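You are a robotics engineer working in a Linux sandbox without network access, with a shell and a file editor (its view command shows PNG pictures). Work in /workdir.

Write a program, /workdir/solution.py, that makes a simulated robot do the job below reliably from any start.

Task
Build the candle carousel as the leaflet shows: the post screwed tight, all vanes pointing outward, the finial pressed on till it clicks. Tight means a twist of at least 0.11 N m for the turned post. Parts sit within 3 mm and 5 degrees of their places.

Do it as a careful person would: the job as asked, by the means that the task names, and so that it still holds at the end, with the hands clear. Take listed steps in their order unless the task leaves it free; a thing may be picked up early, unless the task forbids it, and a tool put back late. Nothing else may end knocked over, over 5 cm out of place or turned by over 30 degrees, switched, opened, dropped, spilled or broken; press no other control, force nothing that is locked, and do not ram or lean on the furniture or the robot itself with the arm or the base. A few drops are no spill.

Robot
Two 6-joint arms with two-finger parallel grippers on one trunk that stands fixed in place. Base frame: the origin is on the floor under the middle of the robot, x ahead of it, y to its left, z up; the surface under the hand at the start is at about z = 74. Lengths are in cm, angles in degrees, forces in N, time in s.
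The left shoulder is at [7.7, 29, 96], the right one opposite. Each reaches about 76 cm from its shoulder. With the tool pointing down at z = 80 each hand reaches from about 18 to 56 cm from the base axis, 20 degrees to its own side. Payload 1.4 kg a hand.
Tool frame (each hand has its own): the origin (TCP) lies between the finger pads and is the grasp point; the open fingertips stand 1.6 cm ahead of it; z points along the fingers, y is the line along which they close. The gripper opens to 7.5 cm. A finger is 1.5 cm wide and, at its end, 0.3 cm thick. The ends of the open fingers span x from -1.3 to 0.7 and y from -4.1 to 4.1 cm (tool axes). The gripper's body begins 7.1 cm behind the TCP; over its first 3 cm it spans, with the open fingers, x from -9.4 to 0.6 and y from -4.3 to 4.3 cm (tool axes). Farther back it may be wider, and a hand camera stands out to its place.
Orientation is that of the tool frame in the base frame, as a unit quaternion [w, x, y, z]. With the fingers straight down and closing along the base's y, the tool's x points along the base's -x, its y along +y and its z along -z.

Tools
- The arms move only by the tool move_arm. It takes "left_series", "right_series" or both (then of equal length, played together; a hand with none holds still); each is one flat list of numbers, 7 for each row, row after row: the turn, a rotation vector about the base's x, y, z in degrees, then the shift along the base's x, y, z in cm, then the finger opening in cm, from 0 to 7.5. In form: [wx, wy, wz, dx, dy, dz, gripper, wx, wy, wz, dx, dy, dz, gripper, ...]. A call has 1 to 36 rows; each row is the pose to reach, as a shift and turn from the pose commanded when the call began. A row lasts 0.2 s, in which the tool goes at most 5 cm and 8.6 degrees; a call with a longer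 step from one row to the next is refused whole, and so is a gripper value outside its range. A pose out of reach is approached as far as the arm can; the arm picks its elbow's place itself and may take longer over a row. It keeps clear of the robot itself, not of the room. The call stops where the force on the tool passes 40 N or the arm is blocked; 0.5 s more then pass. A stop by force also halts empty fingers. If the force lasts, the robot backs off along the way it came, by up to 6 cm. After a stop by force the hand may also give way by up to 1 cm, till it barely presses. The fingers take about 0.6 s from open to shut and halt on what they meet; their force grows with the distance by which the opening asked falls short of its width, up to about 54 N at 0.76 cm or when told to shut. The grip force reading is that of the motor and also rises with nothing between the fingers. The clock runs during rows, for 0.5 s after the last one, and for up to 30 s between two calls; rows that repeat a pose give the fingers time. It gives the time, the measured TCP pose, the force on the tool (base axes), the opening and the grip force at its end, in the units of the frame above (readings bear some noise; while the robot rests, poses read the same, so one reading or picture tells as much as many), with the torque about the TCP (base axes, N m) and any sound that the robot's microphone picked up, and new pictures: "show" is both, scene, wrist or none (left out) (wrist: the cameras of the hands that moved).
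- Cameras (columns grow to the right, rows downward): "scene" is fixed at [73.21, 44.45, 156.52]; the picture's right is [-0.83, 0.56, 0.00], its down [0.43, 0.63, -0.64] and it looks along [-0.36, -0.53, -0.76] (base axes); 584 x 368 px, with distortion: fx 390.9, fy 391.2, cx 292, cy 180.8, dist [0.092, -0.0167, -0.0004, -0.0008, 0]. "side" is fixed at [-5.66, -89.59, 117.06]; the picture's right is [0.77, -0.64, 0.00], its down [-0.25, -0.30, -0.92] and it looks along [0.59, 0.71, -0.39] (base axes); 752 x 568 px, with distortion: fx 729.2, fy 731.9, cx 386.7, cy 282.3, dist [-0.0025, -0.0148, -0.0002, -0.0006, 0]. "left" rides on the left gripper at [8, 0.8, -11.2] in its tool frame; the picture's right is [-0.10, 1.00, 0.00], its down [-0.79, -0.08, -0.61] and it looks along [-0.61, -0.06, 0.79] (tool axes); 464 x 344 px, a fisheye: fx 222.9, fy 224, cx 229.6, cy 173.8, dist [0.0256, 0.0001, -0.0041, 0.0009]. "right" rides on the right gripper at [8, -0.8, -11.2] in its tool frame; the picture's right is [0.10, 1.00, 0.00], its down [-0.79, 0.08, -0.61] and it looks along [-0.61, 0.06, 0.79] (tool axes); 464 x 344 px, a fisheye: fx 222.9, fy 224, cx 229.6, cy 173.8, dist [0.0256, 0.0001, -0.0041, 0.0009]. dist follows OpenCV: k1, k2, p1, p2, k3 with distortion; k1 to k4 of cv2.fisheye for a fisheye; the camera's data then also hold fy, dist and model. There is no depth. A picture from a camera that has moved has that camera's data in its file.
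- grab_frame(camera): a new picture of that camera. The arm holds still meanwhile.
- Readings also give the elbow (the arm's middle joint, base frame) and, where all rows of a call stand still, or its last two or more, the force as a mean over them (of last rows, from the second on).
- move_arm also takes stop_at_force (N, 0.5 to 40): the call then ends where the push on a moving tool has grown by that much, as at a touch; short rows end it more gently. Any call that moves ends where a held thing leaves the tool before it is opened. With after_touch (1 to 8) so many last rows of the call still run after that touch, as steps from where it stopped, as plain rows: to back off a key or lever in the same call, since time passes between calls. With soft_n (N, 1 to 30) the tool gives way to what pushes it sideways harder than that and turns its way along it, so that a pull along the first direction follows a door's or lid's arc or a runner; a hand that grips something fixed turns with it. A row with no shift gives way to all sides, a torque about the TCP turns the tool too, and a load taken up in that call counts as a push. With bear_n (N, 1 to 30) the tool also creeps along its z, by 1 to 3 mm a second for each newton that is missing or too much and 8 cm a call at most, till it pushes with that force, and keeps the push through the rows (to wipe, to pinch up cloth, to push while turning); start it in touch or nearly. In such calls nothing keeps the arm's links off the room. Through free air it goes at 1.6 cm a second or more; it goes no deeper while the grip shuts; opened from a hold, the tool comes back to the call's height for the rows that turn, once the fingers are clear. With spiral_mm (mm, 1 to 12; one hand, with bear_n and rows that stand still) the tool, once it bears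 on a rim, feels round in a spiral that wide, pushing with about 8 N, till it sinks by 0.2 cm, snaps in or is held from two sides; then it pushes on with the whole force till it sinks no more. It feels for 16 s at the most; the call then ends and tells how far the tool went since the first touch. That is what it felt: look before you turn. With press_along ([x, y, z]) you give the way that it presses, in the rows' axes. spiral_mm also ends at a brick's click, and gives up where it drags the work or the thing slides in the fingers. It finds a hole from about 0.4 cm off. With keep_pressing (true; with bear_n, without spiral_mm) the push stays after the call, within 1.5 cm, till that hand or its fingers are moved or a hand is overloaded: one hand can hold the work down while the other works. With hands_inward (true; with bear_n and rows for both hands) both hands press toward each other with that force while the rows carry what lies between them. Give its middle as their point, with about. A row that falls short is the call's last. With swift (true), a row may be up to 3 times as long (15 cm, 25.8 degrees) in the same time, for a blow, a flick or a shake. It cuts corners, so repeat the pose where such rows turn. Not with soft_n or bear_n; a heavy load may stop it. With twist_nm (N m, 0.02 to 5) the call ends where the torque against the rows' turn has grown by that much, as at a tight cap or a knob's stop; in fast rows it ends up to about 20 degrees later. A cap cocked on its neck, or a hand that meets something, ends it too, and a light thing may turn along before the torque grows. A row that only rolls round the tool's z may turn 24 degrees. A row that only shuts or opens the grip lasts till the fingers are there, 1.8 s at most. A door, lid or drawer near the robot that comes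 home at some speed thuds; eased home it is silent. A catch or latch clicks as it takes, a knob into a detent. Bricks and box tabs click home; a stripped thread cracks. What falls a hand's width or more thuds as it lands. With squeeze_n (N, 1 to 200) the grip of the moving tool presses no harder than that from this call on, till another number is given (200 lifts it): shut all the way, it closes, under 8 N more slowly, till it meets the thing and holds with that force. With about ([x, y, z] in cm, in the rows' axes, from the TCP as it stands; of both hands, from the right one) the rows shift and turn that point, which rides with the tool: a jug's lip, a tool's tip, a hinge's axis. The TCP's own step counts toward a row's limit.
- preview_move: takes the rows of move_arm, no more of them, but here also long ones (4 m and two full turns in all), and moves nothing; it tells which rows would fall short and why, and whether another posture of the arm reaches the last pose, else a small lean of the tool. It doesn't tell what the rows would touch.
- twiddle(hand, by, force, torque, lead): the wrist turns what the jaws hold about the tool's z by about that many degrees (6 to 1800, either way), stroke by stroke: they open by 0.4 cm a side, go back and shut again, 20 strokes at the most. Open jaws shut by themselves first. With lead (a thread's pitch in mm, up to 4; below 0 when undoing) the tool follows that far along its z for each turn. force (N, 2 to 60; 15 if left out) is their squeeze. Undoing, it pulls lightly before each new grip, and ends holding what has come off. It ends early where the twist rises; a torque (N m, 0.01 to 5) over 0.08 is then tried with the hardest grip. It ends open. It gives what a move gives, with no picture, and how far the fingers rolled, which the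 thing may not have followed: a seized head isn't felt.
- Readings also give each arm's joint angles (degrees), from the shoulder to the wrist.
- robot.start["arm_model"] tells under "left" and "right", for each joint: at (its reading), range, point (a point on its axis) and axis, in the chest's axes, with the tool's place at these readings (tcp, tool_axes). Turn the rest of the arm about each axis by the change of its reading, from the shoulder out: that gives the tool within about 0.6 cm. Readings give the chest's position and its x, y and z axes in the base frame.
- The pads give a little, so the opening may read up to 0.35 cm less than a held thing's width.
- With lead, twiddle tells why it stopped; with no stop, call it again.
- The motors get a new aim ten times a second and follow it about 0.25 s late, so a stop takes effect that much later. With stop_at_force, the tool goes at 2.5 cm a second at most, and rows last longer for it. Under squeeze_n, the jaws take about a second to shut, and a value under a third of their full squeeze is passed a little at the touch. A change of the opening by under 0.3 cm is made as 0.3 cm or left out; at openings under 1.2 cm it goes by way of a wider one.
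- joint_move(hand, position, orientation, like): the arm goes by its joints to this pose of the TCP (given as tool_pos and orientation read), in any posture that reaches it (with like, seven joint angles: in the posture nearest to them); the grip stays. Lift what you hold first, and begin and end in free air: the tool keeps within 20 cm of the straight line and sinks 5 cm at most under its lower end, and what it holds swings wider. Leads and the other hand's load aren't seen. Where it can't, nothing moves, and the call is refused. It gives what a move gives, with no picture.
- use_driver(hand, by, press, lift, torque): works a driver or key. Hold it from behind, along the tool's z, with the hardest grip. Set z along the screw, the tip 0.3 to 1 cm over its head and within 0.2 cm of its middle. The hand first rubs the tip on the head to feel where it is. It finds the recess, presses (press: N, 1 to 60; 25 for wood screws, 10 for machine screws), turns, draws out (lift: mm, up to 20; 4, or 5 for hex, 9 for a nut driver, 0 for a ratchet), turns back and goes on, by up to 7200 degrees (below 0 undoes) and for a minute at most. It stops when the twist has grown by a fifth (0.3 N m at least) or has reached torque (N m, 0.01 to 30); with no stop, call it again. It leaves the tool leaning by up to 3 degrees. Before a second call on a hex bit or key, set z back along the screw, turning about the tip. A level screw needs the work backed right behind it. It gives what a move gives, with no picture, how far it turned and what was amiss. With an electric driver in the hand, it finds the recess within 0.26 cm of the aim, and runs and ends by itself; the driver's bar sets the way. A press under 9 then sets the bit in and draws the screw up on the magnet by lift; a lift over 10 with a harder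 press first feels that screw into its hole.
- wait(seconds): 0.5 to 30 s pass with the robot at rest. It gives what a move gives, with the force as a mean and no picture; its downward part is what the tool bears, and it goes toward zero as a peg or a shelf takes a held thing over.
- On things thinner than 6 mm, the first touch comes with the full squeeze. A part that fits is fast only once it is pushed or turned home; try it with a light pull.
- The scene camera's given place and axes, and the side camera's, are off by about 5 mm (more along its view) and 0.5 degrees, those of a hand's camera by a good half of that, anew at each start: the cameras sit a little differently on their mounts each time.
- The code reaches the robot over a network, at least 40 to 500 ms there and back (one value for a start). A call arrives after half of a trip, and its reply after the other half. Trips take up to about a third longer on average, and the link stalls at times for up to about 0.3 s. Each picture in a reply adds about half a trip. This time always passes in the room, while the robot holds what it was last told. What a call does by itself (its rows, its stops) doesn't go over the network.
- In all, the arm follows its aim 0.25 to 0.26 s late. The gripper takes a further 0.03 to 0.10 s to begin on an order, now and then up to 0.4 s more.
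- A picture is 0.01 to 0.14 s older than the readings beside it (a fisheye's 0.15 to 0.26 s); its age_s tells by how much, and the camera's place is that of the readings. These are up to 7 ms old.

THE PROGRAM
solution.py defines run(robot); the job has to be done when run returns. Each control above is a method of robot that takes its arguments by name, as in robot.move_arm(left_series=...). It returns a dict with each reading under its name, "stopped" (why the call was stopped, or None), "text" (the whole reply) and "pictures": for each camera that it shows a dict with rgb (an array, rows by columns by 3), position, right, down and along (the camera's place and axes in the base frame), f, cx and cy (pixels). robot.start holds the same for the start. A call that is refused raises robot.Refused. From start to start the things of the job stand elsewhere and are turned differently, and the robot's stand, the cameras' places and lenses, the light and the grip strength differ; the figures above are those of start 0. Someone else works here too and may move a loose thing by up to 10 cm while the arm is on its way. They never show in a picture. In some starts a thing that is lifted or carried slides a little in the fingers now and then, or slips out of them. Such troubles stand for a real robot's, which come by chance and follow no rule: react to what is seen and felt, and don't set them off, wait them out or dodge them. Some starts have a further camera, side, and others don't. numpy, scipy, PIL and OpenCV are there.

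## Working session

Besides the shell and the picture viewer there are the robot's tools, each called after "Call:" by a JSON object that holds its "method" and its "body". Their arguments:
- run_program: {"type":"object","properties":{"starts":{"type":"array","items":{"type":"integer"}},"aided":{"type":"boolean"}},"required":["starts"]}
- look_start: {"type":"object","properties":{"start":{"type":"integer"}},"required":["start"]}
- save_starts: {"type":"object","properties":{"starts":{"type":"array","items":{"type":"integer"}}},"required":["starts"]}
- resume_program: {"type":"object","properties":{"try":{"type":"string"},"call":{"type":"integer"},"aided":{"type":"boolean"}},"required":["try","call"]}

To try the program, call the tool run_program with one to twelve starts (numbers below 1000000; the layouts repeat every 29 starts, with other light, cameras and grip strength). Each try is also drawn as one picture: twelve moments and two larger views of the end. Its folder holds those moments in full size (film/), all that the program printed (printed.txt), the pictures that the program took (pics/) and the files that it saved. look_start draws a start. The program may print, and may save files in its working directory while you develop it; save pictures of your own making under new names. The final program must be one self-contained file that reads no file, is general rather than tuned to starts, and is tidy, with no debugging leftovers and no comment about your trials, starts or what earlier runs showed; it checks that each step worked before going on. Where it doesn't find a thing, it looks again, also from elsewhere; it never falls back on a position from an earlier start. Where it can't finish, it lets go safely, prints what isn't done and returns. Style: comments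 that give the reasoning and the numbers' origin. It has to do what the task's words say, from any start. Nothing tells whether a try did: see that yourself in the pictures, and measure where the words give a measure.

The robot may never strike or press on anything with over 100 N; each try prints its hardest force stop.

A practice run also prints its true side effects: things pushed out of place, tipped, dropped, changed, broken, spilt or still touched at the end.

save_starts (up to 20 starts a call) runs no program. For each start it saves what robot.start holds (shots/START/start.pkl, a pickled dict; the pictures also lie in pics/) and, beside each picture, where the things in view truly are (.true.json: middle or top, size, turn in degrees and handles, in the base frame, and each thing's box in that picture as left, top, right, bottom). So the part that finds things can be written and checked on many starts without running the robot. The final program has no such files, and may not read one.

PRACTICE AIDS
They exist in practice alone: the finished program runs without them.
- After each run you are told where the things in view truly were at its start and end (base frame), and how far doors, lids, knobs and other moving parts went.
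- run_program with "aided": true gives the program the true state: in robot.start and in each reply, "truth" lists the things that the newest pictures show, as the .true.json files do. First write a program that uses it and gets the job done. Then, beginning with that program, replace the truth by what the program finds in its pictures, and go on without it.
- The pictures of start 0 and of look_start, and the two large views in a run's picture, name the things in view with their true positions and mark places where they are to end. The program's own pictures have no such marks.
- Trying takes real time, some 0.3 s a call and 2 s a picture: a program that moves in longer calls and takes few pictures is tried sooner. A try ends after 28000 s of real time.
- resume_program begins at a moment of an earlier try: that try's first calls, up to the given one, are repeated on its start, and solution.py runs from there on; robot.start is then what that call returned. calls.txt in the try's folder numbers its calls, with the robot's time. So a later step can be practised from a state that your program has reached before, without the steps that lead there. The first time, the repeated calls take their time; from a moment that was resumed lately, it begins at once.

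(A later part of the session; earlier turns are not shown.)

```bash
cd /workdir && cat src/40_shapes.py src/50_vision.py
```

```text
# ---------------------------------------------------------------------------------------------
# The parts' shapes. Their sizes were measured by fitting these models to many calibrated pictures.
# ---------------------------------------------------------------------------------------------

SMOOTH, CREASE, RIM = range(3)      # a smooth edge shows only as an outline; a rim is a hole's


class Shape:
    """Edges to look for in pictures, convex solids, and points on the skin."""

    def __init__(self, spacing=0.3):
        self.spacing, self.edges, self.clouds = spacing, [], []

    def edge(self, points, along, face, other_face, sharp):
        self.edges.append(np.hstack(np.broadcast_arrays(points, along, face, other_face)
                                    + (np.full((len(points), 1), sharp),)))

    def ring(self, centre, radius, face, other_face, sharp):
        """A circle round z; its two faces' normals are given as (outward, upward)."""
        out = circle(1, 0, max(12, int(2 * np.pi * radius / self.spacing)), 0.5)
        self.edge(centre + radius * out, np.cross(UP, out), face[0] * out + face[1] * UP,
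                  other_face[0] * out + other_face[1] * UP, sharp)
        return self

    def turned(self, *profile):
        """A body of revolution from its (radius, z) profile, bottom to top."""
        profile = np.array(profile, float)
        rise = np.diff(profile, axis=0)
        face = unit(np.c_[rise[:, 1], -rise[:, 0]])
        for k in range(1, len(rise)):
            self.ring(profile[k, 1] * UP, profile[k, 0], face[k - 1], face[k], int(face[k - 1] @ face[k] < 0.7))
        for k in np.flatnonzero(rise[:, 1] > 0.01):
            count = max(1, int(norm(rise[k]) / self.spacing))
            for part in (np.arange(count) + 0.5) / count:
                self.edge(circle(*(profile[k] + part * rise[k]), 32), circle(*unit(rise[k]), 32),
                          circle(*face[k], 32, -0.5), circle(*face[k], 32, 0.5), SMOOTH)
            self.clouds.append(np.vstack([circle(*profile[k]), circle(*profile[k + 1])]))
        return self

    def prism(self, corners, z0, z1, T=np.eye(4)):
        """A convex outline, counter-clockwise, raised from z0 to z1 and then moved by T."""
        corners = np.c_[corners, np.zeros(len(corners))] @ T[:3, :3].T + T[:3, 3]
        up, sides = T[:3, 2], np.roll(corners, -1, 0) - corners
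        faces, thick = unit(np.cross(sides, up)), z1 - z0 > 0.5
        for k, side in enumerate(sides):
            count = max(2, int(norm(side) / self.spacing))
            line = corners[k] + (np.arange(count)[:, None] + 0.5) / count * side
            self.edge(line + z0 * up, unit(side), faces[k], -up, int(thick))
            self.edge(line + z1 * up, unit(side), faces[k], up, int(thick))
            if thick:
                heights = z0 + (np.arange(4)[:, None] + 0.5) / 4 * (z1 - z0)
                self.edge(corners[k] + heights * up, up, faces[k - 1], faces[k], CREASE)
        self.clouds.append(np.vstack([corners + z0 * up, corners + z1 * up]))
        return self

    def block(self, half_x, half_y, z0, z1, T=np.eye(4)):
        return self.prism([(-half_x, -half_y), (half_x, -half_y), (half_x, half_y), (-half_x, half_y)], z0, z1, T)

    def round_holes(self, poses, radius):
        for T in poses:
            self.ring(T[:3, 3], radius, (0, 1), (-1, 0), RIM)
        return self

    def square_holes(self, poses, half):
        for T in (poses[:, None] @ turn(Z, [0, 90, 180, 270])).reshape(-1, 4, 4):
            self.edge(moved(T, box((half,), (-half / 2, 0, half / 2), (0,))), T[:3, 1], UP, -T[:3, 0], RIM)
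        return self

    def done(self, steel_from=np.inf):
        edges = np.vstack(self.edges)
        self.points, self.along, self.face, self.other_face = np.split(edges[:, :12], 4, axis=1)
        self.sharp = edges[:, 12].astype(int)
        self.solids = Solids.around(*self.clouds)
        _, one_per_cell = np.unique(np.round(self.points / 0.6), axis=0, return_index=True)
        self.skin = spheres(self.points[one_per_cell])
        self.middle = (self.points.min(0) + self.points.max(0)) / 2
        self.size = norm(self.points - self.middle).max()
        halo = self.points + 0.8 * unit(self.face + self.other_face)
        self.halo = spread(halo[self.solids.clearance(spheres(halo)[:, None]) > 0.55], 50)
        self.marks = spread(self.points[self.points[:, 2] < steel_from], 40)     # steel mirrors the mat
        return self


BASE_TOP, STUD_TOP, POST_SHOULDER, POST_TIP = 1.7, 3.0, 14.17, 16.76
HUB_TOP, HUB_BOSS, HUB_PIN, PEG = 1.8, 3.9, 4.75, 1.43
DISH, CUP_FLOOR, CUP_TOP = 1.12, 1.4, 3.25
BASE_HOLES = turn(Z, 45 + 90 * np.arange(4)) @ shift(7.2, 0, BASE_TOP)
HUB_HOLES = turn(Z, 60 * np.arange(6)) @ shift(3.1, 0, HUB_TOP)
DROOP = shift(z=0.1) @ turn(Y, 2.7)     # how a vane rests in its hole
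# A vane's origin is the top of its peg, its x runs along the blade, which is pitched about x.
BLADE = shift(z=0.83) @ turn(X, 31.5)
BLADE_OUTLINE = [(0.69, -0.52), (6.58, -2.07), (7.77, -1.48), (8.27, 0), (7.77, 1.48), (6.58, 2.07), (0.69, 0.52)]
# The bench's origin is the middle of its front edge. Three racks are screwed to it.
BENCH_DEPTH, BENCH_HALF_WIDTH = 66.9, 64.8
RACKS = ((shift(10.8, -28.8), 1.8, 15.0, 2.1), (shift(10.8, 28.8), 2.0, 13.5, 1.5), (shift(19.8, 28.8), 1.8, 13.5, 2.1))
VANE_RACK_HOLES = shift(10.8, -28.8 + 5.2 * (np.arange(6) - 2.5), 2.1)
SOCKET_RACK_HOLES = shift(10.8, 28.8 + 7.2 * (np.arange(4) - 1.5), 1.5)
TAPER_RACK_SEATS = shift(19.81, 28.79 + 7.21 * (np.arange(4) - 1.5), 0.6)
# What must only be kept clear of: the leaflet on its stand, the goods along the bench's back, and
# the walls behind and left of the bench.
FURNITURE = Solids.around([(42, -1.5, 0), (36.8, -43.7, 0), (58.2, -3, 28), (52.8, -45.6, 28), (62.5, -4, 0), (57, -46, 0)],
                          box((54, 70), (-70, 70), (0, 13)), box((BENCH_DEPTH, 90), (-80, 80), (0, 90)),
                          box((-40, 90), (BENCH_HALF_WIDTH + 3, 90), (0, 90)))


def bench_shape():
    shape = Shape(0.7)
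    for T, half_x, half_y, height in RACKS:
        shape.block(half_x, half_y, 0, height, T)
    front = box((0,), np.linspace(-60, 60, 100), (0,))
    shape.edge(front, np.eye(3)[Y], UP, unit([0.01, 0, -1]), SMOOTH)
    return shape.square_holes(VANE_RACK_HOLES, 0.54).round_holes(SOCKET_RACK_HOLES, 1.02).done()


SHAPES = {
    "bench": bench_shape(),
    "base": Shape(0.5).turned((0, 0), (9.5, 0), (9.5, BASE_TOP), (0, BASE_TOP))
                      .turned((0.23, BASE_TOP), (0.23, STUD_TOP), (0, STUD_TOP)).round_holes(BASE_HOLES, 0.92).done(1.8),
    "hub": Shape().turned((0, 0), (4.2, 0), (4.2, HUB_TOP), (1.19, HUB_TOP), (1.19, HUB_BOSS), (0.38, HUB_BOSS),
                          (0.38, HUB_PIN), (0, HUB_PIN)).square_holes(HUB_HOLES, 0.54).done(),
    "post": Shape().turned((0, 0), (2.09, 0), (2.09, 1.42), (0.88, 3.01), (1.31, 4.93), (1.32, 11.15), (0.99, 12.33),
                           (1.07, 13.4), (0.23, POST_SHOULDER), (0.22, POST_TIP), (0, POST_TIP)).done(14),
    "vane": Shape().block(0.69, 0.59, 0, 1.72).block(0.47, 0.47, -PEG, 0).prism(BLADE_OUTLINE, -0.1, 0.1, BLADE).done(),
    "socket": Shape().turned((0, 0), (0.85, 0), (0.85, DISH), (1.75, DISH), (1.87, 1.32), (0.88, 1.2), (0.88, 3.05),
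                             (0.93, CUP_TOP), (0, CUP_TOP)).round_holes([shift(z=CUP_TOP)], 0.78).done(),
    "taper": Shape().turned((0, 0), (0.68, 0), (0.68, 5.55), (0.47, 6.4), (0.12, 6.75), (0, 6.75)).done(),
    "finial": Shape().turned((0, 0), (1.05, 0), (1.1, 0.8), (1.14, 1.5), (0.93, 2.3), (0.52, 3.3), (0.06, 4.0),
                             (0, 4.0)).done(),
}
COUNTS = {"base": 1, "hub": 1, "post": 1, "taper": 4, "socket": 4, "finial": 1, "vane": 6}
# How parts come to lie on the bench top, as the pictures show them.
LIES = {"vane": shift(z=0.69) @ turn(Y, -8) @ turn(X, -82.5), "post": shift(z=2.08) @ turn(Y, 95),
        "finial": shift(z=1.45) @ turn(Y, 101), "taper": shift(z=0.68) @ turn(Y, 90)}


# Doubts about a pose: tilts and turn in degrees, shifts in cm. In a grip (tool axes) the pads
# settle one shift and two turns; the rest can slide.
STANDING, LYING = np.array([0.03, 0.03, 8, 0.5, 0.5, 0.004]), np.array([6, 6, 8, 0.5, 0.5, 0.3])
GRIPPED, GAUGED = np.array([0.8, 6, 0.8, 0.25, 0.012, 0.25]), np.array([0.2, 0.3, 0.2, 0.01, 0.005, 0.01])
CARRIED = np.array([0.8, 1, 0.8, 0.05, 0.012, 0.05])    # for the hand's own camera, which sees no depth
SEATED = np.array([0.6, 0.6, 0.6, 0.06, 0.06, 0.06])


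class Thing:
    def __init__(self, kind, pose):
        self.kind, self.shape, self.pose = kind, SHAPES[kind], pose
        self.in_hand = None     # its pose in the tool frame while a hand holds it
        self.host, self.seat = None, None   # what it is fitted to, and its pose in that one's frame
        self.anchor = None      # where a grip, seat or rack should have it; repeated fits can't stray from that
        self.tries = 0          # how often handling it has failed

    @property
    def middle(self):
        return moved(self.pose, self.shape.middle[None])[0]

    @property
    def tilt(self):
        return angle(self.pose[:3, 2], UP)

    @property
    def doubt(self):
        """How far it may be from where it is thought to be, as six spreads (see adjust)."""
        if self.in_hand is not None:       # the finial is round both ways, so the pads don't square it up
            return GRIPPED * ((8, 1, 8, 1, 2, 1) if self.kind == "finial" else 1)
        if self.host or self.anchor is not None:       # the hub is free to spin, and vanes rattle
            return SEATED * {"hub": (2, 2, 12, 1, 1, 1), "vane": (3, 3, 3, 2, 2, 2)}.get(self.kind, (2, 2, 2, 1.5, 1.5, 1))
        return STANDING if self.tilt < 1 and abs(self.pose[2, 3] - TABLE) < 0.1 else LYING

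    def other_guesses(self):
        """Where else it may have got to, each as a list of (thing, attribute, value)."""
        if self.in_hand is not None:        # swung about the pads' middle, or slid between them
            slid = [shift(x, 0, 1 + z) @ turn(Y, swing) @ shift(z=-1) @ self.in_hand for swing in (0, 12, -12, 25, -25)
                    for x, z in ((0, 0), (0.5, 0), (-0.5, 0), (0, 0.5), (0, 1.0))]
            return [[(self, "in_hand", T), (self, "anchor", T)] for T in slid]
        if self.host:
            return [[(hub, "seat", hub.seat @ turn(Z, spin))] for hub in self.line() if hub.kind == "hub"
                    for spin in (3, -3, 7, -7, 12, -12, 18, -18, 26, -26)]
        middle = shift(*self.middle)
        return [[(self, "pose", shift(x, y) @ middle @ turn(Z, yaw) @ inverse(middle) @ self.pose)]
                for x, y, yaw in zip(*grid((-1, 0, 1), (-1, 0, 1), (-12, 12))) if self.anchor is None]

    def solids(self):
        return self.shape.solids.at(self.pose)

    def line(self):
        """Itself, what it is fitted to, and so on down."""
        return [self] + (self.host.line() if self.host else [])


def carry_along(things):
    """Let fitted parts follow their hosts."""
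    for thing in sorted(things, key=lambda t: len(t.line())):
        if thing.host:
            thing.pose = thing.host.pose @ thing.seat


# ---------------------------------------------------------------------------------------------
# Seeing: the shapes' edges are laid over the hand cameras' pictures and shifted till they fit.
# ---------------------------------------------------------------------------------------------

# How far a camera may be from where the calibrated arm puts it, in degrees and cm.
CAMERA_DOUBT = np.array([0.15, 0.15, 0.15, 0.08, 0.08, 0.08])


class View:
    """One picture of a hand camera, with the state of the robot when it was taken."""

    def __init__(self, picture, arm, other_arm):
        self.image = cv2.GaussianBlur(np.ascontiguousarray(picture["rgb"][..., :3]), (0, 0), 0.6)
        self.focal = np.array([picture["f"], picture.get("fy", picture["f"])])
        self.centre, self.dist = np.array([picture["cx"], picture["cy"]]), np.array(picture["dist"], float)
        self.arm, self.read, self.play, self.gap = arm, arm.read.copy(), arm.play.copy(), arm.gap
        self.fix, self.slip = arm.fix, np.zeros(6)
        self.place()
        robot = Solids.join([arm.solids(camera=False, margin=0), other_arm.solids(margin=0), TRUNK])
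        self.robot = robot.at(inverse(arm.pose @ arm.camera))

    def place(self):
        self.model = self.fix @ self.arm.camera_for(self.read, self.play, self.arm.errors)
        self.pose = self.model @ motion(self.slip)

    def project(self, P):
        """Pixels for points in the camera's frame (OpenCV's fisheye model)."""
        r = np.hypot(P[..., 0], P[..., 1]) + 1e-9
        t = np.arctan2(r, P[..., 2])
        t2, k = np.minimum(t * t, 2.5), self.dist
        bend = t * (1 + t2 * (k[0] + t2 * (k[1] + t2 * (k[2] + t2 * k[3]))))
        return P[..., :2] * (bend / r)[..., None] * self.focal + self.centre

    def framed(self, P, uv, margin=4):
        """Whether points lie in the picture and in the lens' sharp circle, 66 degrees round."""
        size = np.array(self.image.shape[1::-1])
        return ((uv > margin) & (uv < size - 1 - margin)).all(-1) & (P[..., 2] > (0.39 + margin / 300) * norm(P))

    def sample(self, uv):
        """Colours at pixels (rows, columns, 2)."""
        uv = uv.astype(np.float32)
        return cv2.remap(self.image, uv[..., 0], uv[..., 1], cv2.INTER_LINEAR,
                         borderMode=cv2.BORDER_REPLICATE).astype(np.float32)

    def colours(self, points):
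        """The colours at points of the room, and whether each is in the picture, clear of the robot."""
        P = moved(inverse(self.pose), points)
        uv = self.project(P)
        seen = self.framed(P, uv)
        seen[seen] = ~self.robot.hide(P[seen], np.zeros(3))
        pixel = np.where(seen[:, None], uv + 0.5, 0).astype(int)
        return self.image[pixel[:, 1], pixel[:, 0]].astype(np.float32), seen

    def open_mat(self):
        """For each pixel, how many pixels off the nearest one is that doesn't show the mat."""
        mat = is_mat(self.image.astype(np.float32)).astype(np.uint8)
        mat = cv2.morphologyEx(mat, cv2.MORPH_CLOSE, np.ones((2, 2), np.uint8))
        across, down = np.radians(grid(np.arange(-70, 71, 1.5), np.arange(-54, 55, 1.5)))
        off = np.hypot(across, down)
        rays = 150 * np.c_[np.sinc(off / np.pi) * across, np.sinc(off / np.pi) * down, np.cos(off)]
        for u, v in self.project(rays[self.robot.hide(rays, np.zeros(3))]):    # black plastic can look blue
            cv2.circle(mat, (int(u), int(v)), 9, 0, -1)
        return cv2.distanceTransform(mat, cv2.DIST_L2, 3)

    def outline(self, thing, scene):
        """The thing's visible edges: their points (camera frame), pixels, outward normals, and
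        which of them lie on its outline."""
        shape, A = thing.shape, inverse(self.pose) @ thing.pose
        sight = unit(inverse(A)[:3, 3] - shape.points)
        a, b = (sight * shape.face).sum(1), (sight * shape.other_face).sum(1)
        outer = (a * b < 0) & (shape.sharp != RIM)
        k = np.flatnonzero(outer | ((shape.sharp == CREASE) & (a > 0.1) & (b > 0.1)) | ((shape.sharp == RIM) & (a > 0.3)))
        P = moved(A, shape.points[k] + 0.04 * sight[k])
        uv = self.project(P)
        keep = self.framed(P, uv)
        keep[keep] = ~self.robot.hide(P[keep], np.zeros(3))
        keep[keep] = ~scene.hide(moved(self.pose, P[keep]), self.pose[:3, 3])
        k, P, uv = k[keep], P[keep], uv[keep]
        along = unit(self.project(P + 0.02 * shape.along[k] @ A[:3, :3].T) - uv)
        normal = np.c_[along[:, 1], -along[:, 0]]
        outward = self.project(P + 0.02 * unit(shape.face[k] + shape.other_face[k]) @ A[:3, :3].T) - uv
        return P, uv, normal * np.where((normal * outward).sum(1) < 0, -1, 1)[:, None], outer[k]

    def edges(self, uv, normal, outer, reach, red=False):
        """How far along each normal the picture's edge lies, and how clear it is (0 to 1).

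        Beyond 3 pixels the nearest edge is often a wrong one, so the outline is first shifted as a
        whole to where it meets most."""
        steps = np.arange(-reach - 2, reach + 3)
        line = uv[:, None] + normal[:, None] * steps[:, None]
        aside = 0.8 * np.c_[normal[:, 1], -normal[:, 0]][:, None]
        a, b = self.sample(line + aside), self.sample(line - aside)
        colour = (a + b) / 2
        step = norm(colour[:, 2:] - colour[:, :-2])
        clear = np.maximum(step - norm(a - b)[:, 1:-1] - 3, 0)[:, 1:-1]
        clear = clear / (clear + 10) * ~(outer[:, None] & is_mat(colour[:, :-4]) & is_mat(colour[:, 1:-3]))
        if red:     # nothing else is red, so a taper's outline can be told from all edges near it
            inside, outside = redness(colour[:, :-4]), redness(colour[:, 4:])
            clear = np.maximum(clear, 0.5) * np.clip((inside - np.maximum(outside, 0.2) - 0.04) / 0.08, 0, 1) * outer[:, None]
            step = np.maximum(redness(colour[:, :-2]) - redness(colour[:, 2:]), 0) * step
        steps, rows, expected = steps[2:-2], np.arange(len(uv)), np.zeros(len(uv))
        if reach > 3:
            moves = np.stack(grid(steps, steps), -1)
            moves = moves[norm(moves) <= reach]
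            met = clear[rows, np.rint(moves @ normal.T).astype(int) + reach].mean(1)
            expected = normal @ moves[np.argmax(met * (1 - 0.25 * (norm(moves) / reach) ** 2))]
        peak = (step[:, 1:-1] >= step[:, :-2]) & (step[:, 1:-1] >= step[:, 2:])
        score = clear * peak * np.exp(-0.5 * ((steps - expected[:, None]) / min(2.0, reach / 2)) ** 2)
        k = score.argmax(1)
        before, at, after = step[rows, k], step[rows, k + 1], step[rows, k + 2]
        offset = steps[k] + np.clip(0.5 * (before - after) / np.minimum(before - 2 * at + after, -1e-6), -0.5, 0.5)
        agrees = 1 / (1 + ((offset - expected) / min(2.0, reach / 2.5)) ** 2) ** 2
        return offset, (clear * peak)[rows, k], agrees

    def slopes(self, P, normal):
        """Pixels along the normals for each cm that the points move (camera frame)."""
        uv = self.project(P)
        return np.stack([((self.project(P + 1e-3 * e) - uv) * normal).sum(1) * 1e3 for e in np.eye(3)], 1)


def is_mat(rgb):
    """The bench's mat is blue and all the parts are warm; this holds in shade and under a colour cast."""
    return rgb[..., 2] - rgb[..., 0] > 0.06 * (rgb[..., 2] + rgb[..., 0] + 15)


def redness(rgb):
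    """About 0.5 on a taper, and 0.2 at most on wood and brass."""
    return (rgb[..., 0] - rgb[..., 1]) / (rgb[..., 0] + rgb[..., 1] + 6)


def twist_slopes(F, points, slopes):
    """How the edges move for a small motion() in the frame F."""
    local = slopes @ F[:3, :3]
    return np.c_[np.radians(np.cross(moved(inverse(F), points), local)), local]


def support(views, thing, scene):
    """The share of a thing's visible edges that the pictures bear out, and how many there are."""
    found = total = 0
    for view in views:
        _, uv, normal, outer = view.outline(thing, scene)
        if len(uv):
            offset, clear, _ = view.edges(uv, normal, outer, 2, thing.kind == "taper")
            weight = np.where(outer, 1.0, 0.4)      # a crease shows only in a favourable light
            found += (weight * np.minimum(clear * 2.5, 1) * np.exp(-0.5 * (offset / 0.9) ** 2)).sum()
            total += weight.sum()
    return found / max(total, 1e-9), total


def adjust(views, doubts, things, reaches, landmarks=(), beliefs=None, camera_doubt=CAMERA_DOUBT):
    """Fit the poses of the things in doubts, and the cameras' own, to the pictures' edges.

    doubts gives each such thing's six spreads; landmarks count as known; things may hide others.
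    With beliefs, {arm: (mean, information)}, the arms' errors are fitted too; with no camera_doubt
    the cameras stay as they are. Each of the reaches is one round's search range in pixels."""
    free, arms = list(doubts), list(beliefs or ())
    first = 6 * (len(views) + len(free))
    holder = {view.arm.held: k for k, view in enumerate(views) if view.arm.held is not None}
    # A held thing moves in the tool's frame, a fitted one in its host's, any other in the room's.
    kept_as = {t: "in_hand" if t in holder else "seat" if t.host else "pose" for t in free}
    start = {t: getattr(t, kept_as[t]) if t.anchor is None else t.anchor for t in free}
    pivot = {t: np.eye(4) if t in holder else shift(*moved(start[t], t.shape.middle[None])[0]) for t in free}
    state = np.reshape([numbers(inverse(pivot[t]) @ getattr(t, kept_as[t]) @ inverse(start[t]) @ pivot[t])
                        for t in free], (-1, 6))

    def place():
        for view in views:
            view.place()
        for t, x in zip(free, state):
            setattr(t, kept_as[t], pivot[t] @ motion(x) @ inverse(pivot[t]) @ start[t])
        for t, k in holder.items():
            t.pose = views[k].pose @ inverse(views[k].arm.camera) @ t.in_hand
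        carry_along(things)

    place()
    for reach in reaches:
        H = np.zeros((first + 30 * len(arms),) * 2)
        g = np.zeros(len(H))
        scene = Solids.join(t.solids() for t in things)
        for k, view in enumerate(views):
            own = 6 * k + np.arange(6)
            if view.arm in arms:
                nudged = view.fix @ view.arm.camera_for(view.read, view.play, view.arm.errors + 1e-3 * np.eye(30))
                chain = numbers(inverse(view.model) @ nudged).T * 1e3
            outlines = {t: view.outline(t, scene) for t in free + list(landmarks)
                        if t.shape.size > 6 or angle(t.middle - view.pose[:3, 3], view.pose[:3, 2]) < 75}
            for t, (P, uv, normal, outer) in outlines.items():
                if len(P) < 6:
                    continue
                offset, clear, agrees = view.edges(uv, normal, outer, reach, t.kind == "taper")
                # Half a pixel of noise; neighbours along an edge err alike, so many count as few.
                weight = clear * agrees * min(1, (80 if t.shape.size > 8 else 40) / len(P)) / 0.5 ** 2
                for rival in (r for r in outlines if (r in holder) != (t in holder) and len(outlines[r][0])):
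                    # Where a held part's edge runs close by another, the two are easily mixed up.
                    close = (cdist(uv, outlines[rival][1]) < 4.5) & (np.abs(normal @ outlines[rival][2].T) > 0.8)
                    weight[close.any(1)] *= 0.05
                points, slopes = moved(view.pose, P), view.slopes(P, normal) @ view.pose[:3, :3].T
                blocks = [(own, -twist_slopes(view.pose, points, slopes))]
                if view.arm in arms:
                    blocks.append((first + 30 * arms.index(view.arm) + np.arange(30), blocks[0][1] @ chain))
                if t in holder:
                    blocks.append((6 * holder[t] + np.arange(6), twist_slopes(views[holder[t]].pose, points, slopes)))
                for mover in (m for m in t.line() if m in doubts):
                    F = mover.pose @ inverse(getattr(mover, kept_as[mover])) @ pivot[mover]
                    blocks.append((6 * (len(views) + free.index(mover)) + np.arange(6), twist_slopes(F, points, slopes)))
                index, J = np.concatenate([b[0] for b in blocks]), np.hstack([b[1] for b in blocks])
                # Blur and light swell or shrink an outline by some 0.4 pixels, which says nothing of
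                # the distance; so that share of the misfit is taken out.
                swell = weight * outer / np.sqrt(weight @ outer + 0.4 ** -2)
                np.add.at(H, np.ix_(index, index), J.T @ (J * weight[:, None]) - np.outer(swell @ J, swell @ J))
                np.add.at(g, index, J.T @ (weight * offset - swell * (swell @ offset)))
        now = np.concatenate([view.slip for view in views] + list(state))
        if camera_doubt is None:
            now[:6 * len(views)] = 0
        spreads = [np.full(6, 1e-5) if camera_doubt is None else camera_doubt] * len(views)
        firm = np.concatenate(spreads + [doubts[t] for t in free]) ** -2.0
        firm /= 1 + (now ** 2 * firm) / 16      # a belief that proves far off is given up by degrees
        H[np.arange(first), np.arange(first)] += firm
        g[:first] -= firm * now
        for k, arm in enumerate(arms):
            part = slice(first + 30 * k, first + 30 * k + 30)
            H[part, part] += beliefs[arm][1]
            g[part] -= beliefs[arm][1] @ (arm.errors - beliefs[arm][0])
        step = np.linalg.solve(H, g)
        for k, view in enumerate(views):
            view.slip = view.slip + step[6 * k:6 * k + 6]
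        state += step[6 * len(views):first].reshape(len(free), 6)
        for k, arm in enumerate(arms):
            arm.errors = arm.errors + step[first + 30 * k:first + 30 * k + 30]
        place()


def seat_from_fingers(views):
    """How the camera sits on its hand, from the outline of the dark fingers in its pictures.

    Returns a belief about the arm's errors, as a mean and an information matrix."""
    outer = [(0.63, 0.17, 1.51), (0.63, 0.67, -1.27), (0.63, 2.13, -4.8)]
    inner = [(-0.69, 0, 1.51), (-1.84, 0, 0.23), (-4.03, 0, -3.2)]
    lines = [(*pair, 10, (0, 1, 0)) for pair in zip(outer, outer[1:])] + [((0.56, 0.05, 1.51), (0.56, 0.2, 1.51), 3, UP)]
    lines += [(*pair, 9, (-1, 0, 0)) for pair in zip(inner, inner[1:])]
    model = np.array([(np.add(a, part * np.subtract(b, a)), unit(np.subtract(b, a)), out)
                      for a, b, count, out in lines for part in (np.arange(count) + 0.5) / count])
    seat, prior = np.zeros(6), np.diag(ERROR_SPREAD[SEAT] ** -2.0)
    for reach in (18, 18, 18, 18, 8, 8, 8, 4, 4, 4):
        H, g = prior.copy(), -prior @ seat
        for view in views:
            edge = model + np.array([[0, view.gap / 2, 0], [0, 0, 0], [0, 0, 0]])
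            edge = np.vstack([edge, edge * [1, -1, 1]])
            A = inverse(view.arm.mount @ motion(seat))
            P = moved(A, edge[:, 0])
            uv = view.project(P)
            along, out = (view.project(P + 0.02 * edge[:, k] @ A[:3, :3].T) - uv for k in (1, 2))
            normal = unit(np.c_[along[:, 1], -along[:, 0]])
            normal *= np.sign((normal * out).sum(1))[:, None]
            steps, rows = np.arange(-reach, reach + 1), np.arange(len(P))
            colour = view.sample(uv[:, None] + normal[:, None] * np.arange(-reach - 4, reach + 5)[:, None])
            light, tinted = colour.max(2), np.ptp(colour, axis=2) > 14
            rise = light[:, 2:] - light[:, :-2]
            fits = (rise[:, 3:-3] >= np.maximum(rise[:, 2:-4], rise[:, 4:-2])) & ~tinted[:, :-8] & tinted[:, 8:]
            score = (fits & (light[:, :-8] < 100)) * np.clip(rise[:, 3:-3], 0, 40) * np.exp(-(steps / reach) ** 2 * 1.5)
            k = score.argmax(1)
            before, at, after = rise[rows, k + 2], rise[rows, k + 3], rise[rows, k + 4]
            offset = steps[k] + np.clip(0.5 * (before - after) / np.minimum(before - 2 * at + after, -1e-6), -0.5, 0.5)
            weight = (score.max(1) > 0) * np.clip((at - 8) / 15, 0, 1) / (1 + (offset * 3 / reach) ** 2) ** 2
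            weight /= 0.3 ** 2 * len(views)
            J = -twist_slopes(np.eye(4), P, view.slopes(P, normal))
            H += J.T @ (J * weight[:, None])
            g += J.T @ (weight * offset)
        seat += np.linalg.solve(H, g)
    mean, information = USUAL_ERRORS.copy(), np.diag(ERROR_SPREAD ** -2.0)
    mean[SEAT], information[SEAT, SEAT] = seat, H
    return mean, information
```

```bash
cd /workdir && cat src/10_geometry.py t10.py t63.py t56.py; cat dev/common.py dev/full.py
```

```text
from contextlib import suppress
from itertools import product

import cv2
import numpy as np
from scipy import ndimage
from scipy.sparse.csgraph import dijkstra
from scipy.spatial import ConvexHull, KDTree
from scipy.spatial.distance import cdist
from scipy.spatial.transform import Rotation

TABLE = 74.0    # height of the bench, from the task; the calibration refers the arms to it
X, Y, Z = range(3)
UP = np.array([0.0, 0.0, 1.0])


class Failed(Exception):
    """A step did not work; the caller looks again and retries, or gives up."""


class Stopped(Failed):
    """The robot ended a move early."""


# ---------------------------------------------------------------------------------------------
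# Poses: 4 x 4 matrices, in cm and degrees. Most helpers take whole stacks of them.
# ---------------------------------------------------------------------------------------------

def norm(v):
    return np.sqrt((v * v).sum(-1))


def unit(v):
    v = np.asarray(v, float)
    return v / (norm(v)[..., None] + 1e-12)


def shift(x=0.0, y=0.0, z=0.0):
    T = np.zeros(np.broadcast(x, y, z).shape + (4, 4)) + np.eye(4)
    T[..., 0, 3], T[..., 1, 3], T[..., 2, 3] = x, y, z
    return T


def turn(axis, degrees):
    a = np.radians(degrees)
    T = np.zeros(np.shape(a) + (4, 4)) + np.eye(4)
    i, j = (axis + 1) % 3, (axis + 2) % 3
    T[..., i, i] = T[..., j, j] = np.cos(a)
    T[..., j, i], T[..., i, j] = np.sin(a), -np.sin(a)
    return T


def frame(x, z, origin):
    """The pose with this z axis, and its x axis as near to x as can be."""
    z = unit(z)
    y = unit(np.cross(z, x))
    T = shift(*np.moveaxis(origin + 0 * y, -1, 0))
    T[..., :3, 0], T[..., :3, 1], T[..., :3, 2] = np.cross(y, z), y, z
    return T


def inverse(T):
    out = np.zeros(T.shape) + np.eye(4)
    out[..., :3, :3] = np.swapaxes(T[..., :3, :3], -1, -2)
    out[..., :3, 3:] = -out[..., :3, :3] @ T[..., :3, 3:]
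    return out


def moved(T, points):
    return points @ np.swapaxes(T[..., :3, :3], -1, -2) + T[..., None, :3, 3]


def motion(step):
    """Six numbers (rotation vector in degrees, shift) as a pose."""
    step = np.asarray(step, float)
    T = shift(step[..., 3], step[..., 4], step[..., 5])
    T[..., :3, :3] = Rotation.from_rotvec(np.radians(step[..., :3])).as_matrix()
    return T


def numbers(T):
    """The inverse of motion()."""
    return np.concatenate([np.degrees(Rotation.from_matrix(T[..., :3, :3]).as_rotvec()), T[..., :3, 3]], -1)


def between(A, B, count):
    """Poses on the straight way from A to B, without A."""
    return A @ motion(np.linspace(0, 1, count + 1)[1:, None] * numbers(inverse(A) @ B))


def angle(a, b):
    return np.degrees(np.arccos(np.clip((unit(a) * unit(b)).sum(-1), -1, 1)))


def grid(*axes):
    """All combinations of the given values, one flat array for each."""
    return [a.ravel() for a in np.meshgrid(*axes, indexing="ij")]


def spread(points, count):
    """So many of the points, each as far as can be from those before it."""
    chosen, far = [], norm(points - points.mean(0))
    for k in range(count):
        chosen.append(points[np.argmax(far)])
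        far = np.minimum(far if k else np.inf, norm(points - chosen[-1]))
    return np.array(chosen)


# ---------------------------------------------------------------------------------------------
# Convex solids. They answer two questions: what would touch, and what hides what.
# ---------------------------------------------------------------------------------------------

class Solids:
    SIDES = 18      # enough for a 16-sided drum with its two ends

    def __init__(self, planes, balls):
        self.planes, self.balls = planes, balls     # n.p <= d for each plane; bounding spheres

    @classmethod
    def around(cls, *clouds):
        """One convex hull for each cloud of corner points."""
        planes, balls = np.zeros((len(clouds), cls.SIDES, 4)), np.zeros((len(clouds), 4))
        for k, cloud in enumerate(clouds):
            cloud = np.asarray(cloud, float)
            faces = ConvexHull(cloud).equations[:, :3]
            faces = faces[np.triu(faces @ faces.T > 0.9999, 1).sum(0) == 0]
            # Spare planes box the hull in, which keeps distances honest beyond sharp edges.
            normals = np.resize(np.vstack([faces, np.eye(3), -np.eye(3)]), (cls.SIDES, 3))
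            planes[k] = np.c_[normals, (normals @ cloud.T).max(1)]
            middle = (cloud.min(0) + cloud.max(0)) / 2
            balls[k] = np.r_[middle, norm(cloud - middle).max()]
        return cls(planes, balls)

    @classmethod
    def join(cls, many):
        many = [cls.around()] + list(many)
        return cls(np.concatenate([s.planes for s in many]), np.concatenate([s.balls for s in many]))

    def at(self, T):
        normals = self.planes[..., :3] @ T[:3, :3].T
        planes = np.concatenate([normals, (self.planes[..., 3] + normals @ T[:3, 3])[..., None]], -1)
        return Solids(planes, np.c_[moved(T, self.balls[:, :3]), self.balls[:, 3]])

    def grown(self, by):
        return Solids(self.planes + [0, 0, 0, by], self.balls + [0, 0, 0, 2 * by])

    def clearance(self, balls, reach=3.0):
        """Least distance, up to reach, for each set of spheres (..., n, 4)."""
        flat = balls.reshape(-1, 4)
        out = np.full(len(flat), float(reach))
        for at in range(0, len(flat), 4000):
            part = flat[at:at + 4000]
            to_ball = cdist(part[:, :3], self.balls[:, :3]) - self.balls[:, 3]
            i, j = np.nonzero(to_ball < part[:, 3:] + reach)
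            planes = self.planes[j]
            to_faces = ((planes[..., :3] @ part[i, :3, None])[..., 0] - planes[..., 3]).max(1)
            np.minimum.at(out, at + i, np.maximum(to_faces, to_ball[i, j]) - part[i, 3])
        return out.reshape(balls.shape[:-1]).min(-1)

    def hide(self, points, eye):
        """Which points have a solid between them and the eye."""
        to_ball, to_point = self.balls[:, :3] - eye, points - eye
        along = unit(to_point) @ to_ball.T
        i, j = np.nonzero(((to_ball ** 2).sum(1) - np.maximum(along, 0) ** 2 < self.balls[:, 3] ** 2)
                          & (along - self.balls[:, 3] < norm(to_point)[:, None]))
        planes = self.planes[j]
        a = (planes[..., :3] @ points[i, :, None])[..., 0] - planes[..., 3] + 0.03
        b = (self.planes[..., :3] @ eye - self.planes[..., 3] + 0.03)[j]
        cut = a / np.where(a == b, 1e-9, a - b)
        enters = np.where(a > 0, np.where(b > 0, 2, cut), 0).max(1)
        leaves = np.where((a <= 0) & (b > 0), cut, 1).min(1)
        out = np.zeros(len(points), bool)
        out[i[enters < leaves]] = True
        return out


def box(xs, ys, zs):
    return np.stack(grid(xs, ys, zs), -1).astype(float)


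def circle(radius, z, count=16, phase=0.0):
    a = (np.arange(count) + phase) * 2 * np.pi / count
    return np.c_[radius * np.cos(a), radius * np.sin(a), np.full(count, z)]


def drum(radius, z0, z1):
    return np.vstack([circle(radius, z0), circle(radius, z1)])


def spheres(points, radius=0.0):
    points = np.asarray(points, float)
    return np.c_[points, np.full(len(points), radius)]


def carried(T, balls):
    """Spheres moved by a pose or by a stack of poses."""
    points = moved(T, balls[..., :3])
    return np.concatenate([points, np.broadcast_to(balls[..., 3:], points.shape[:-1] + (1,))], -1)
from lab import *
import truth,glob
def kind_of(n): return 'base' if 'base' in n else 'hub' if 'hub' in n else 'taper' if 'taper' in n else 'socket' if 'socket' in n else 'vane' if 'vane' in n else None
def compare(c,s):
    th=truth.things(s%29); out=[]; off=None
    tp=[t for t in c.parts if t.kind=='taper']
    off=np.mean([t['centre'] for t in th if 'taper' in t['name']],0)[:2]-c.bench.pose[:2,3]-(19.8,28.8)
    for t in c.parts:
        cand=[o for o in th if kind_of(o['name'])==t.kind]
        txt=f"{t.kind[:3]}{getattr(t,'share',0):.2f}"
        if cand:
            o=min(cand,key=lambda o:norm(np.array(o['centre'][:2])-off-t.middle[:2])); d=norm(np.array(o['centre'][:2])-off-t.middle[:2])
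            if d>1.3 or abs(o['tilt']-t.tilt)>5: txt+=f"!d{d:.1f}t{t.tilt:.0f}/{o['tilt']}"
        else: txt+=f"t{t.tilt:.0f}"
        if '!' in txt or t.kind=='post' or getattr(t,'share',0)<.58: out.append(txt)
    for o in th:
        if not any(t.kind==kind_of(o['name']) and norm(np.array(o['centre'][:2])-off-t.middle[:2])<1.6 for t in c.parts): out.append('MISSING '+o['name']+str(o['centre']))
    return ' '.join(out)
if __name__=='__main__':
  for s in map(int,sys.argv[1:]):
    c=undump(sorted(glob.glob(f'runs/*_start{s}/survey.pkl'))[-1]); t0=time.time(); b=c.bench.pose[:2,3]
    c.parts=[]
    for v in c.views: v.slip=np.zeros(6)
    c.calibrate([8,5,3,2])
    import lab; lab.trace.__class__.__call__=lambda *a:None
    h=c.make_out(b+(-9,-64),b+(55,64),True)
    print(s,len(c.parts),'t',round(time.time()-t0),compare(c,s),np.round(h[:3]).tolist() if c.missing() else '',flush=True)
    dump(c,f'v/det{s}.pkl')
from t10 import *
ims=[]
for s in map(int,sys.argv[1:]):
    c=undump(f'v/det{s}.pkl'); th=truth.things(s%29)
    off=np.mean([t['centre'] for t in th if 'taper' in t['name']],0)[:2]-c.bench.pose[:2,3]-(19.8,28.8)
    for t in c.parts:
        cand=[o for o in th if kind_of(o['name'])==t.kind]
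        if cand and min(norm(np.array(o['centre'][:2])-off-t.middle[:2]) for o in cand)>3:
            vs=telling_views(c.views,t,Solids.join(o.solids() for o in c.things() if o is not t),6); print(s,t.kind,t.middle,t.share,len(vs))
            row=[crop(v,t,c.things(),7,230,True) for v in vs]; ims+=row+[row[0]*0]*(6-len(row))
sheet(ims,6)
from t10 import *
ims=[]
for a in sys.argv[1:]:
    s,x,y=a.split(','); s=int(s)
    c=undump(f'v/det{s}.pkl'); th=truth.things(s%29)
    off=np.mean([t['centre'] for t in th if 'taper' in t['name']],0)[:2]-c.bench.pose[:2,3]-(19.8,28.8)
    p=np.r_[np.array([float(x),float(y)])-off,75.5]
    vs=[v for v in c.views if v.colours(p[None])[1][0]]; vs.sort(key=lambda v:norm(v.pose[:3,3]-p)); print(s,[round(norm(v.pose[:3,3]-p)) for v in vs])
    row=[crop(v,c.bench,c.things(),6,230,'all',p) for v in vs[:6]]
    ims+=row+[row[0]*0]*(6-len(row))
sheet(ims,6)


import pickle, time, sys, os
np.set_printoptions(precision=2, suppress=True, linewidth=170)
class Tap:
    def __init__(s, robot): s.r, s.start, s.n, s.Refused, s.log, s.truth = robot, robot.start, 0, robot.Refused, [], robot.start.get('truth')
    def __getattr__(s, k):
        f = getattr(s.r, k)
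        def g(**kw):
            r = f(**kw); s.n += 1; s.truth = r.get('truth') or s.truth
            s.log.append((s.n, k, kw, {a: b for a, b in r.items() if a not in ('pictures', 'truth')}))
            return r
        return g
class Pk(pickle.Pickler):
    def persistent_id(s, o):
        if isinstance(o, Tap): return 'robot'
        if isinstance(o, Shape): return 'S' + [k for k, v in SHAPES.items() if v is o][0]
        if isinstance(o, type) and o.__name__ in ('Arm', 'View', 'Thing', 'Solids', 'Survey', 'Job', 'Hands', 'Fitter', 'Cell', 'Grasps') : return 'C' + o.__name__
class Un(pickle.Unpickler):
    robot = None
    def persistent_load(s, k): return s.robot if k == 'robot' else SHAPES[k[1:]] if k[0] == 'S' else globals()[k[1:]]
def dump(o, fn):
    with open(fn, 'wb') as f: Pk(f).dump(o)
def undump(fn, robot=None):
    u = Un(open(fn, 'rb')); u.robot = robot; return u.load()
def overlay(view, things, z=2, col=(0, 255, 0)):
    im = cv2.resize(view.image, None, fx=z, fy=z, interpolation=cv2.INTER_CUBIC); im = (255 * (im / 255.) ** .8).astype(np.uint8)
    scene = Solids.join(t.solids() for t in things)
    for t in things:
        for p in view.outline(t, scene)[1]: cv2.circle(im, (int((p[0] + .5) * z * 16 - 8), int((p[1] + .5) * z * 16 - 8)), 14, col, -1, cv2.LINE_AA, 4)
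    return im
def sheet(ims, cols, fn='/workdir/v/a.png'):
    ims = list(ims)
    while len(ims) % cols: ims.append(ims[0] * 0)
    cv2.imwrite(fn, np.vstack([np.hstack(ims[j:j + cols]) for j in range(0, len(ims), cols)])[..., ::-1])
def crop(view, t, things, cm=3.5, size=300, draw=True, point=None):
    P = moved(inverse(view.pose), (t.middle if point is None else point)[None]); u, v = view.project(P)[0]; h = cm * view.focal[0] / norm(P[0]); z = size / (2 * h)
    M = np.array([[z, 0, size / 2 - z * u], [0, z, size / 2 - z * v]]); im = cv2.warpAffine(view.image, M, (size, size), flags=cv2.INTER_CUBIC)
    im = (255 * (im / 255.) ** .75).astype(np.uint8); scene = Solids.join(o.solids() for o in things)
    for o in (things if draw == 'all' else [t] if draw else []):
        for p in view.outline(o, scene)[1]:
            q = M @ np.r_[p, 1]
            if 0 <= q[0] < size and 0 <= q[1] < size: cv2.circle(im, (int(q[0] * 16), int(q[1] * 16)), 18, (0, 255, 0), -1, cv2.LINE_AA, 4)
    return im

T0 = time.time()
class Trace:
    robot = None; f = None
    def __call__(s, *a):
        line = ' '.join(str(x) for x in a).replace('array', '').replace('np.float64', '')
        if s.robot is None: return print(line)
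        s.f = s.f or open('trace.txt', 'w')
        s.f.write(f'[{s.robot.n} {time.time() - T0:.0f}s] {line}\n'); s.f.flush()
trace = Trace()
View.fix = np.eye(4)

def save(c, name):
    c.calls = c.robot.n; c.log = c.robot.log; dump(c, name + '.pkl'); trace('SAVED', name, c.calls)
def resume(robot, fn):
    robot = Tap(robot); trace.robot = robot; c = undump('/workdir/runs/' + fn + '.pkl', robot); robot.n = c.calls; c.note(robot.start); return c
def said(r, *skip):
    known = ('time', 'left_', 'right_', 'chest', 'left joints', 'right joints', 'taken', 'stops so far')
    return ' | '.join(l for l in r['text'].split('\n') if not l.startswith(known) and 'truth' not in l[:8])[:400]
SHOTS = []; DUMP = False
def shot(c, t, cm=3.0, point=None):
    for v in c.views: SHOTS.append(crop(v, t, c.things(), cm, 260, 'all', point))
    os.makedirs('shots', exist_ok=True); sheet(SHOTS[-len(c.views):], len(c.views), 'shots/%d.jpg' % c.robot.n); del SHOTS[:]
    if DUMP:
        r = c.robot; log = getattr(c, 'log', None); c.log = None; os.makedirs('m', exist_ok=True); dump(c, 'm/%d.pkl' % r.n); c.log = log
Arm.strain = np.zeros(6)
Thing.host = Thing.seat = None
def probe(c,part,host,seats,entry,tip,pushes,deeper=0.,dip=.5):
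    arm=c.fetch(part,host.pose@seats,entry+1.3); save(c,'got')
    seat,eyes=c.present(arm,host,seats,entry,tip)
    def state(tag,r):
        trace(tag,numbers(inverse(host.pose@seat)@part.pose),r[arm.name+'_ft_force'],arm.gap,said(r))
    at=lambda h: host.pose@seat@shift(z=h)@inverse(part.in_hand)
    for attempt in range(4):
        r=c.glide(arm,at(entry-dip),0.15,learn=False); state('dip',r)
        c.expect(eyes,{t:t.doubt/4 for t in [part]+host.line()},(5,3,2,2)); state('seen',r); shot(c,part,3,moved(part.pose,tip[None])[0])
        if (inverse(host.pose@seat)@part.pose)[2,3]<entry-.2: break
        c.glide(arm,at(entry+.3),0.2); c.line_up(arm,eyes,host,seat,entry+.25,tip)
    else: raise Failed('no entry')
    for push in pushes:
        if np.hypot(*(inverse(host.pose@seat)@part.pose)[:2,3])>.5: raise Failed('slipped')
        r=c.glide(arm,at(-deeper if not push else min(0,(inverse(host.pose@seat)@part.pose)[2,3])),0.15,learn=False,push=push); state(push,r)
    r=c.glide(arm,arm.pose,learn=False); state('relax',r)
    c.let_go(arm,GRASPS[part.kind].opening[arm.grasp])
    c.expect(eyes,{part:LYING/3,**{t:t.doubt/4 for t in host.line()}},(5,3,2,2)); state('seen',r); shot(c,part,3,moved(part.pose,tip[None])[0])
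    part.host,part.seat=host,inverse(host.pose)@part.pose
    return seat
Thing.anchor = None
def upgrade(c):
    for a in c.arms:
        if a.lead[1,1]>1.0: a.lead=np.array([-FRICTION,FRICTION])
    for t in c.parts:
        if t.kind=='taper' and t.host is None and t.in_hand is None:
            S=c.bench.pose@TAPER_RACK_SEATS; t.pose=t.anchor=S[np.argmin(norm(S[:,:3,3]-t.pose[:3,3]))]
        if t.host and t.anchor is None and t.kind!='hub':
            if t.kind=='socket': t.seat=frame(t.seat[:3,0],UP,(BASE_HOLES@shift(z=-DISH))[np.argmin(norm(BASE_HOLES[:,:3,3]-t.seat[:3,3])),:3,3])
            t.anchor=t.seat
    carry_along(c.parts)
Arm.trail = np.zeros((0, 6))
Arm.grasp_spoilt = Arm.adrift = False; Cell.clicked = False
import traceback
def save_step(c):
    save_step.k = getattr(save_step, 'k', 0) + 1
    v = c.views; c.views = v[-2:]; c.calls = c.robot.n; c.log = []; dump(c, 's%d.pkl' % c.calls); c.views = v
    trace('STEP', c.calls, 'cpu %.0f' % time.process_time(), 'fitted', sum(t.host is not None for t in c.parts))
def trace_failure(c, e):
    trace('FAILURE', repr(e), ' < '.join(f.name for f in traceback.extract_tb(e.__traceback__)[::-1]))
    if not isinstance(e, Failed): trace(traceback.format_exc())
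    c.calls = c.robot.n; c.log = c.robot.log[-60:]; v = getattr(c, 'views', []); c.views = v[-6:]; dump(c, 'f%d.pkl' % c.calls); c.views = v
def finish(c):
    try:
        failure = c.work(); c.stand_clear(); trace('END', failure, 'cpu %.0f' % time.process_time()); print('END', failure, 'calls', c.robot.n, 'cpu %.0f' % time.process_time())
    except Exception as e:
        trace_failure(c, e); print('CRASH', traceback.format_exc()[-600:])
    c.log = c.robot.log; c.views = c.views[-6:]; dump(c, 'end.pkl')
def run(robot):
    robot = Tap(robot); trace.robot = robot
    finish(Job(robot))
```

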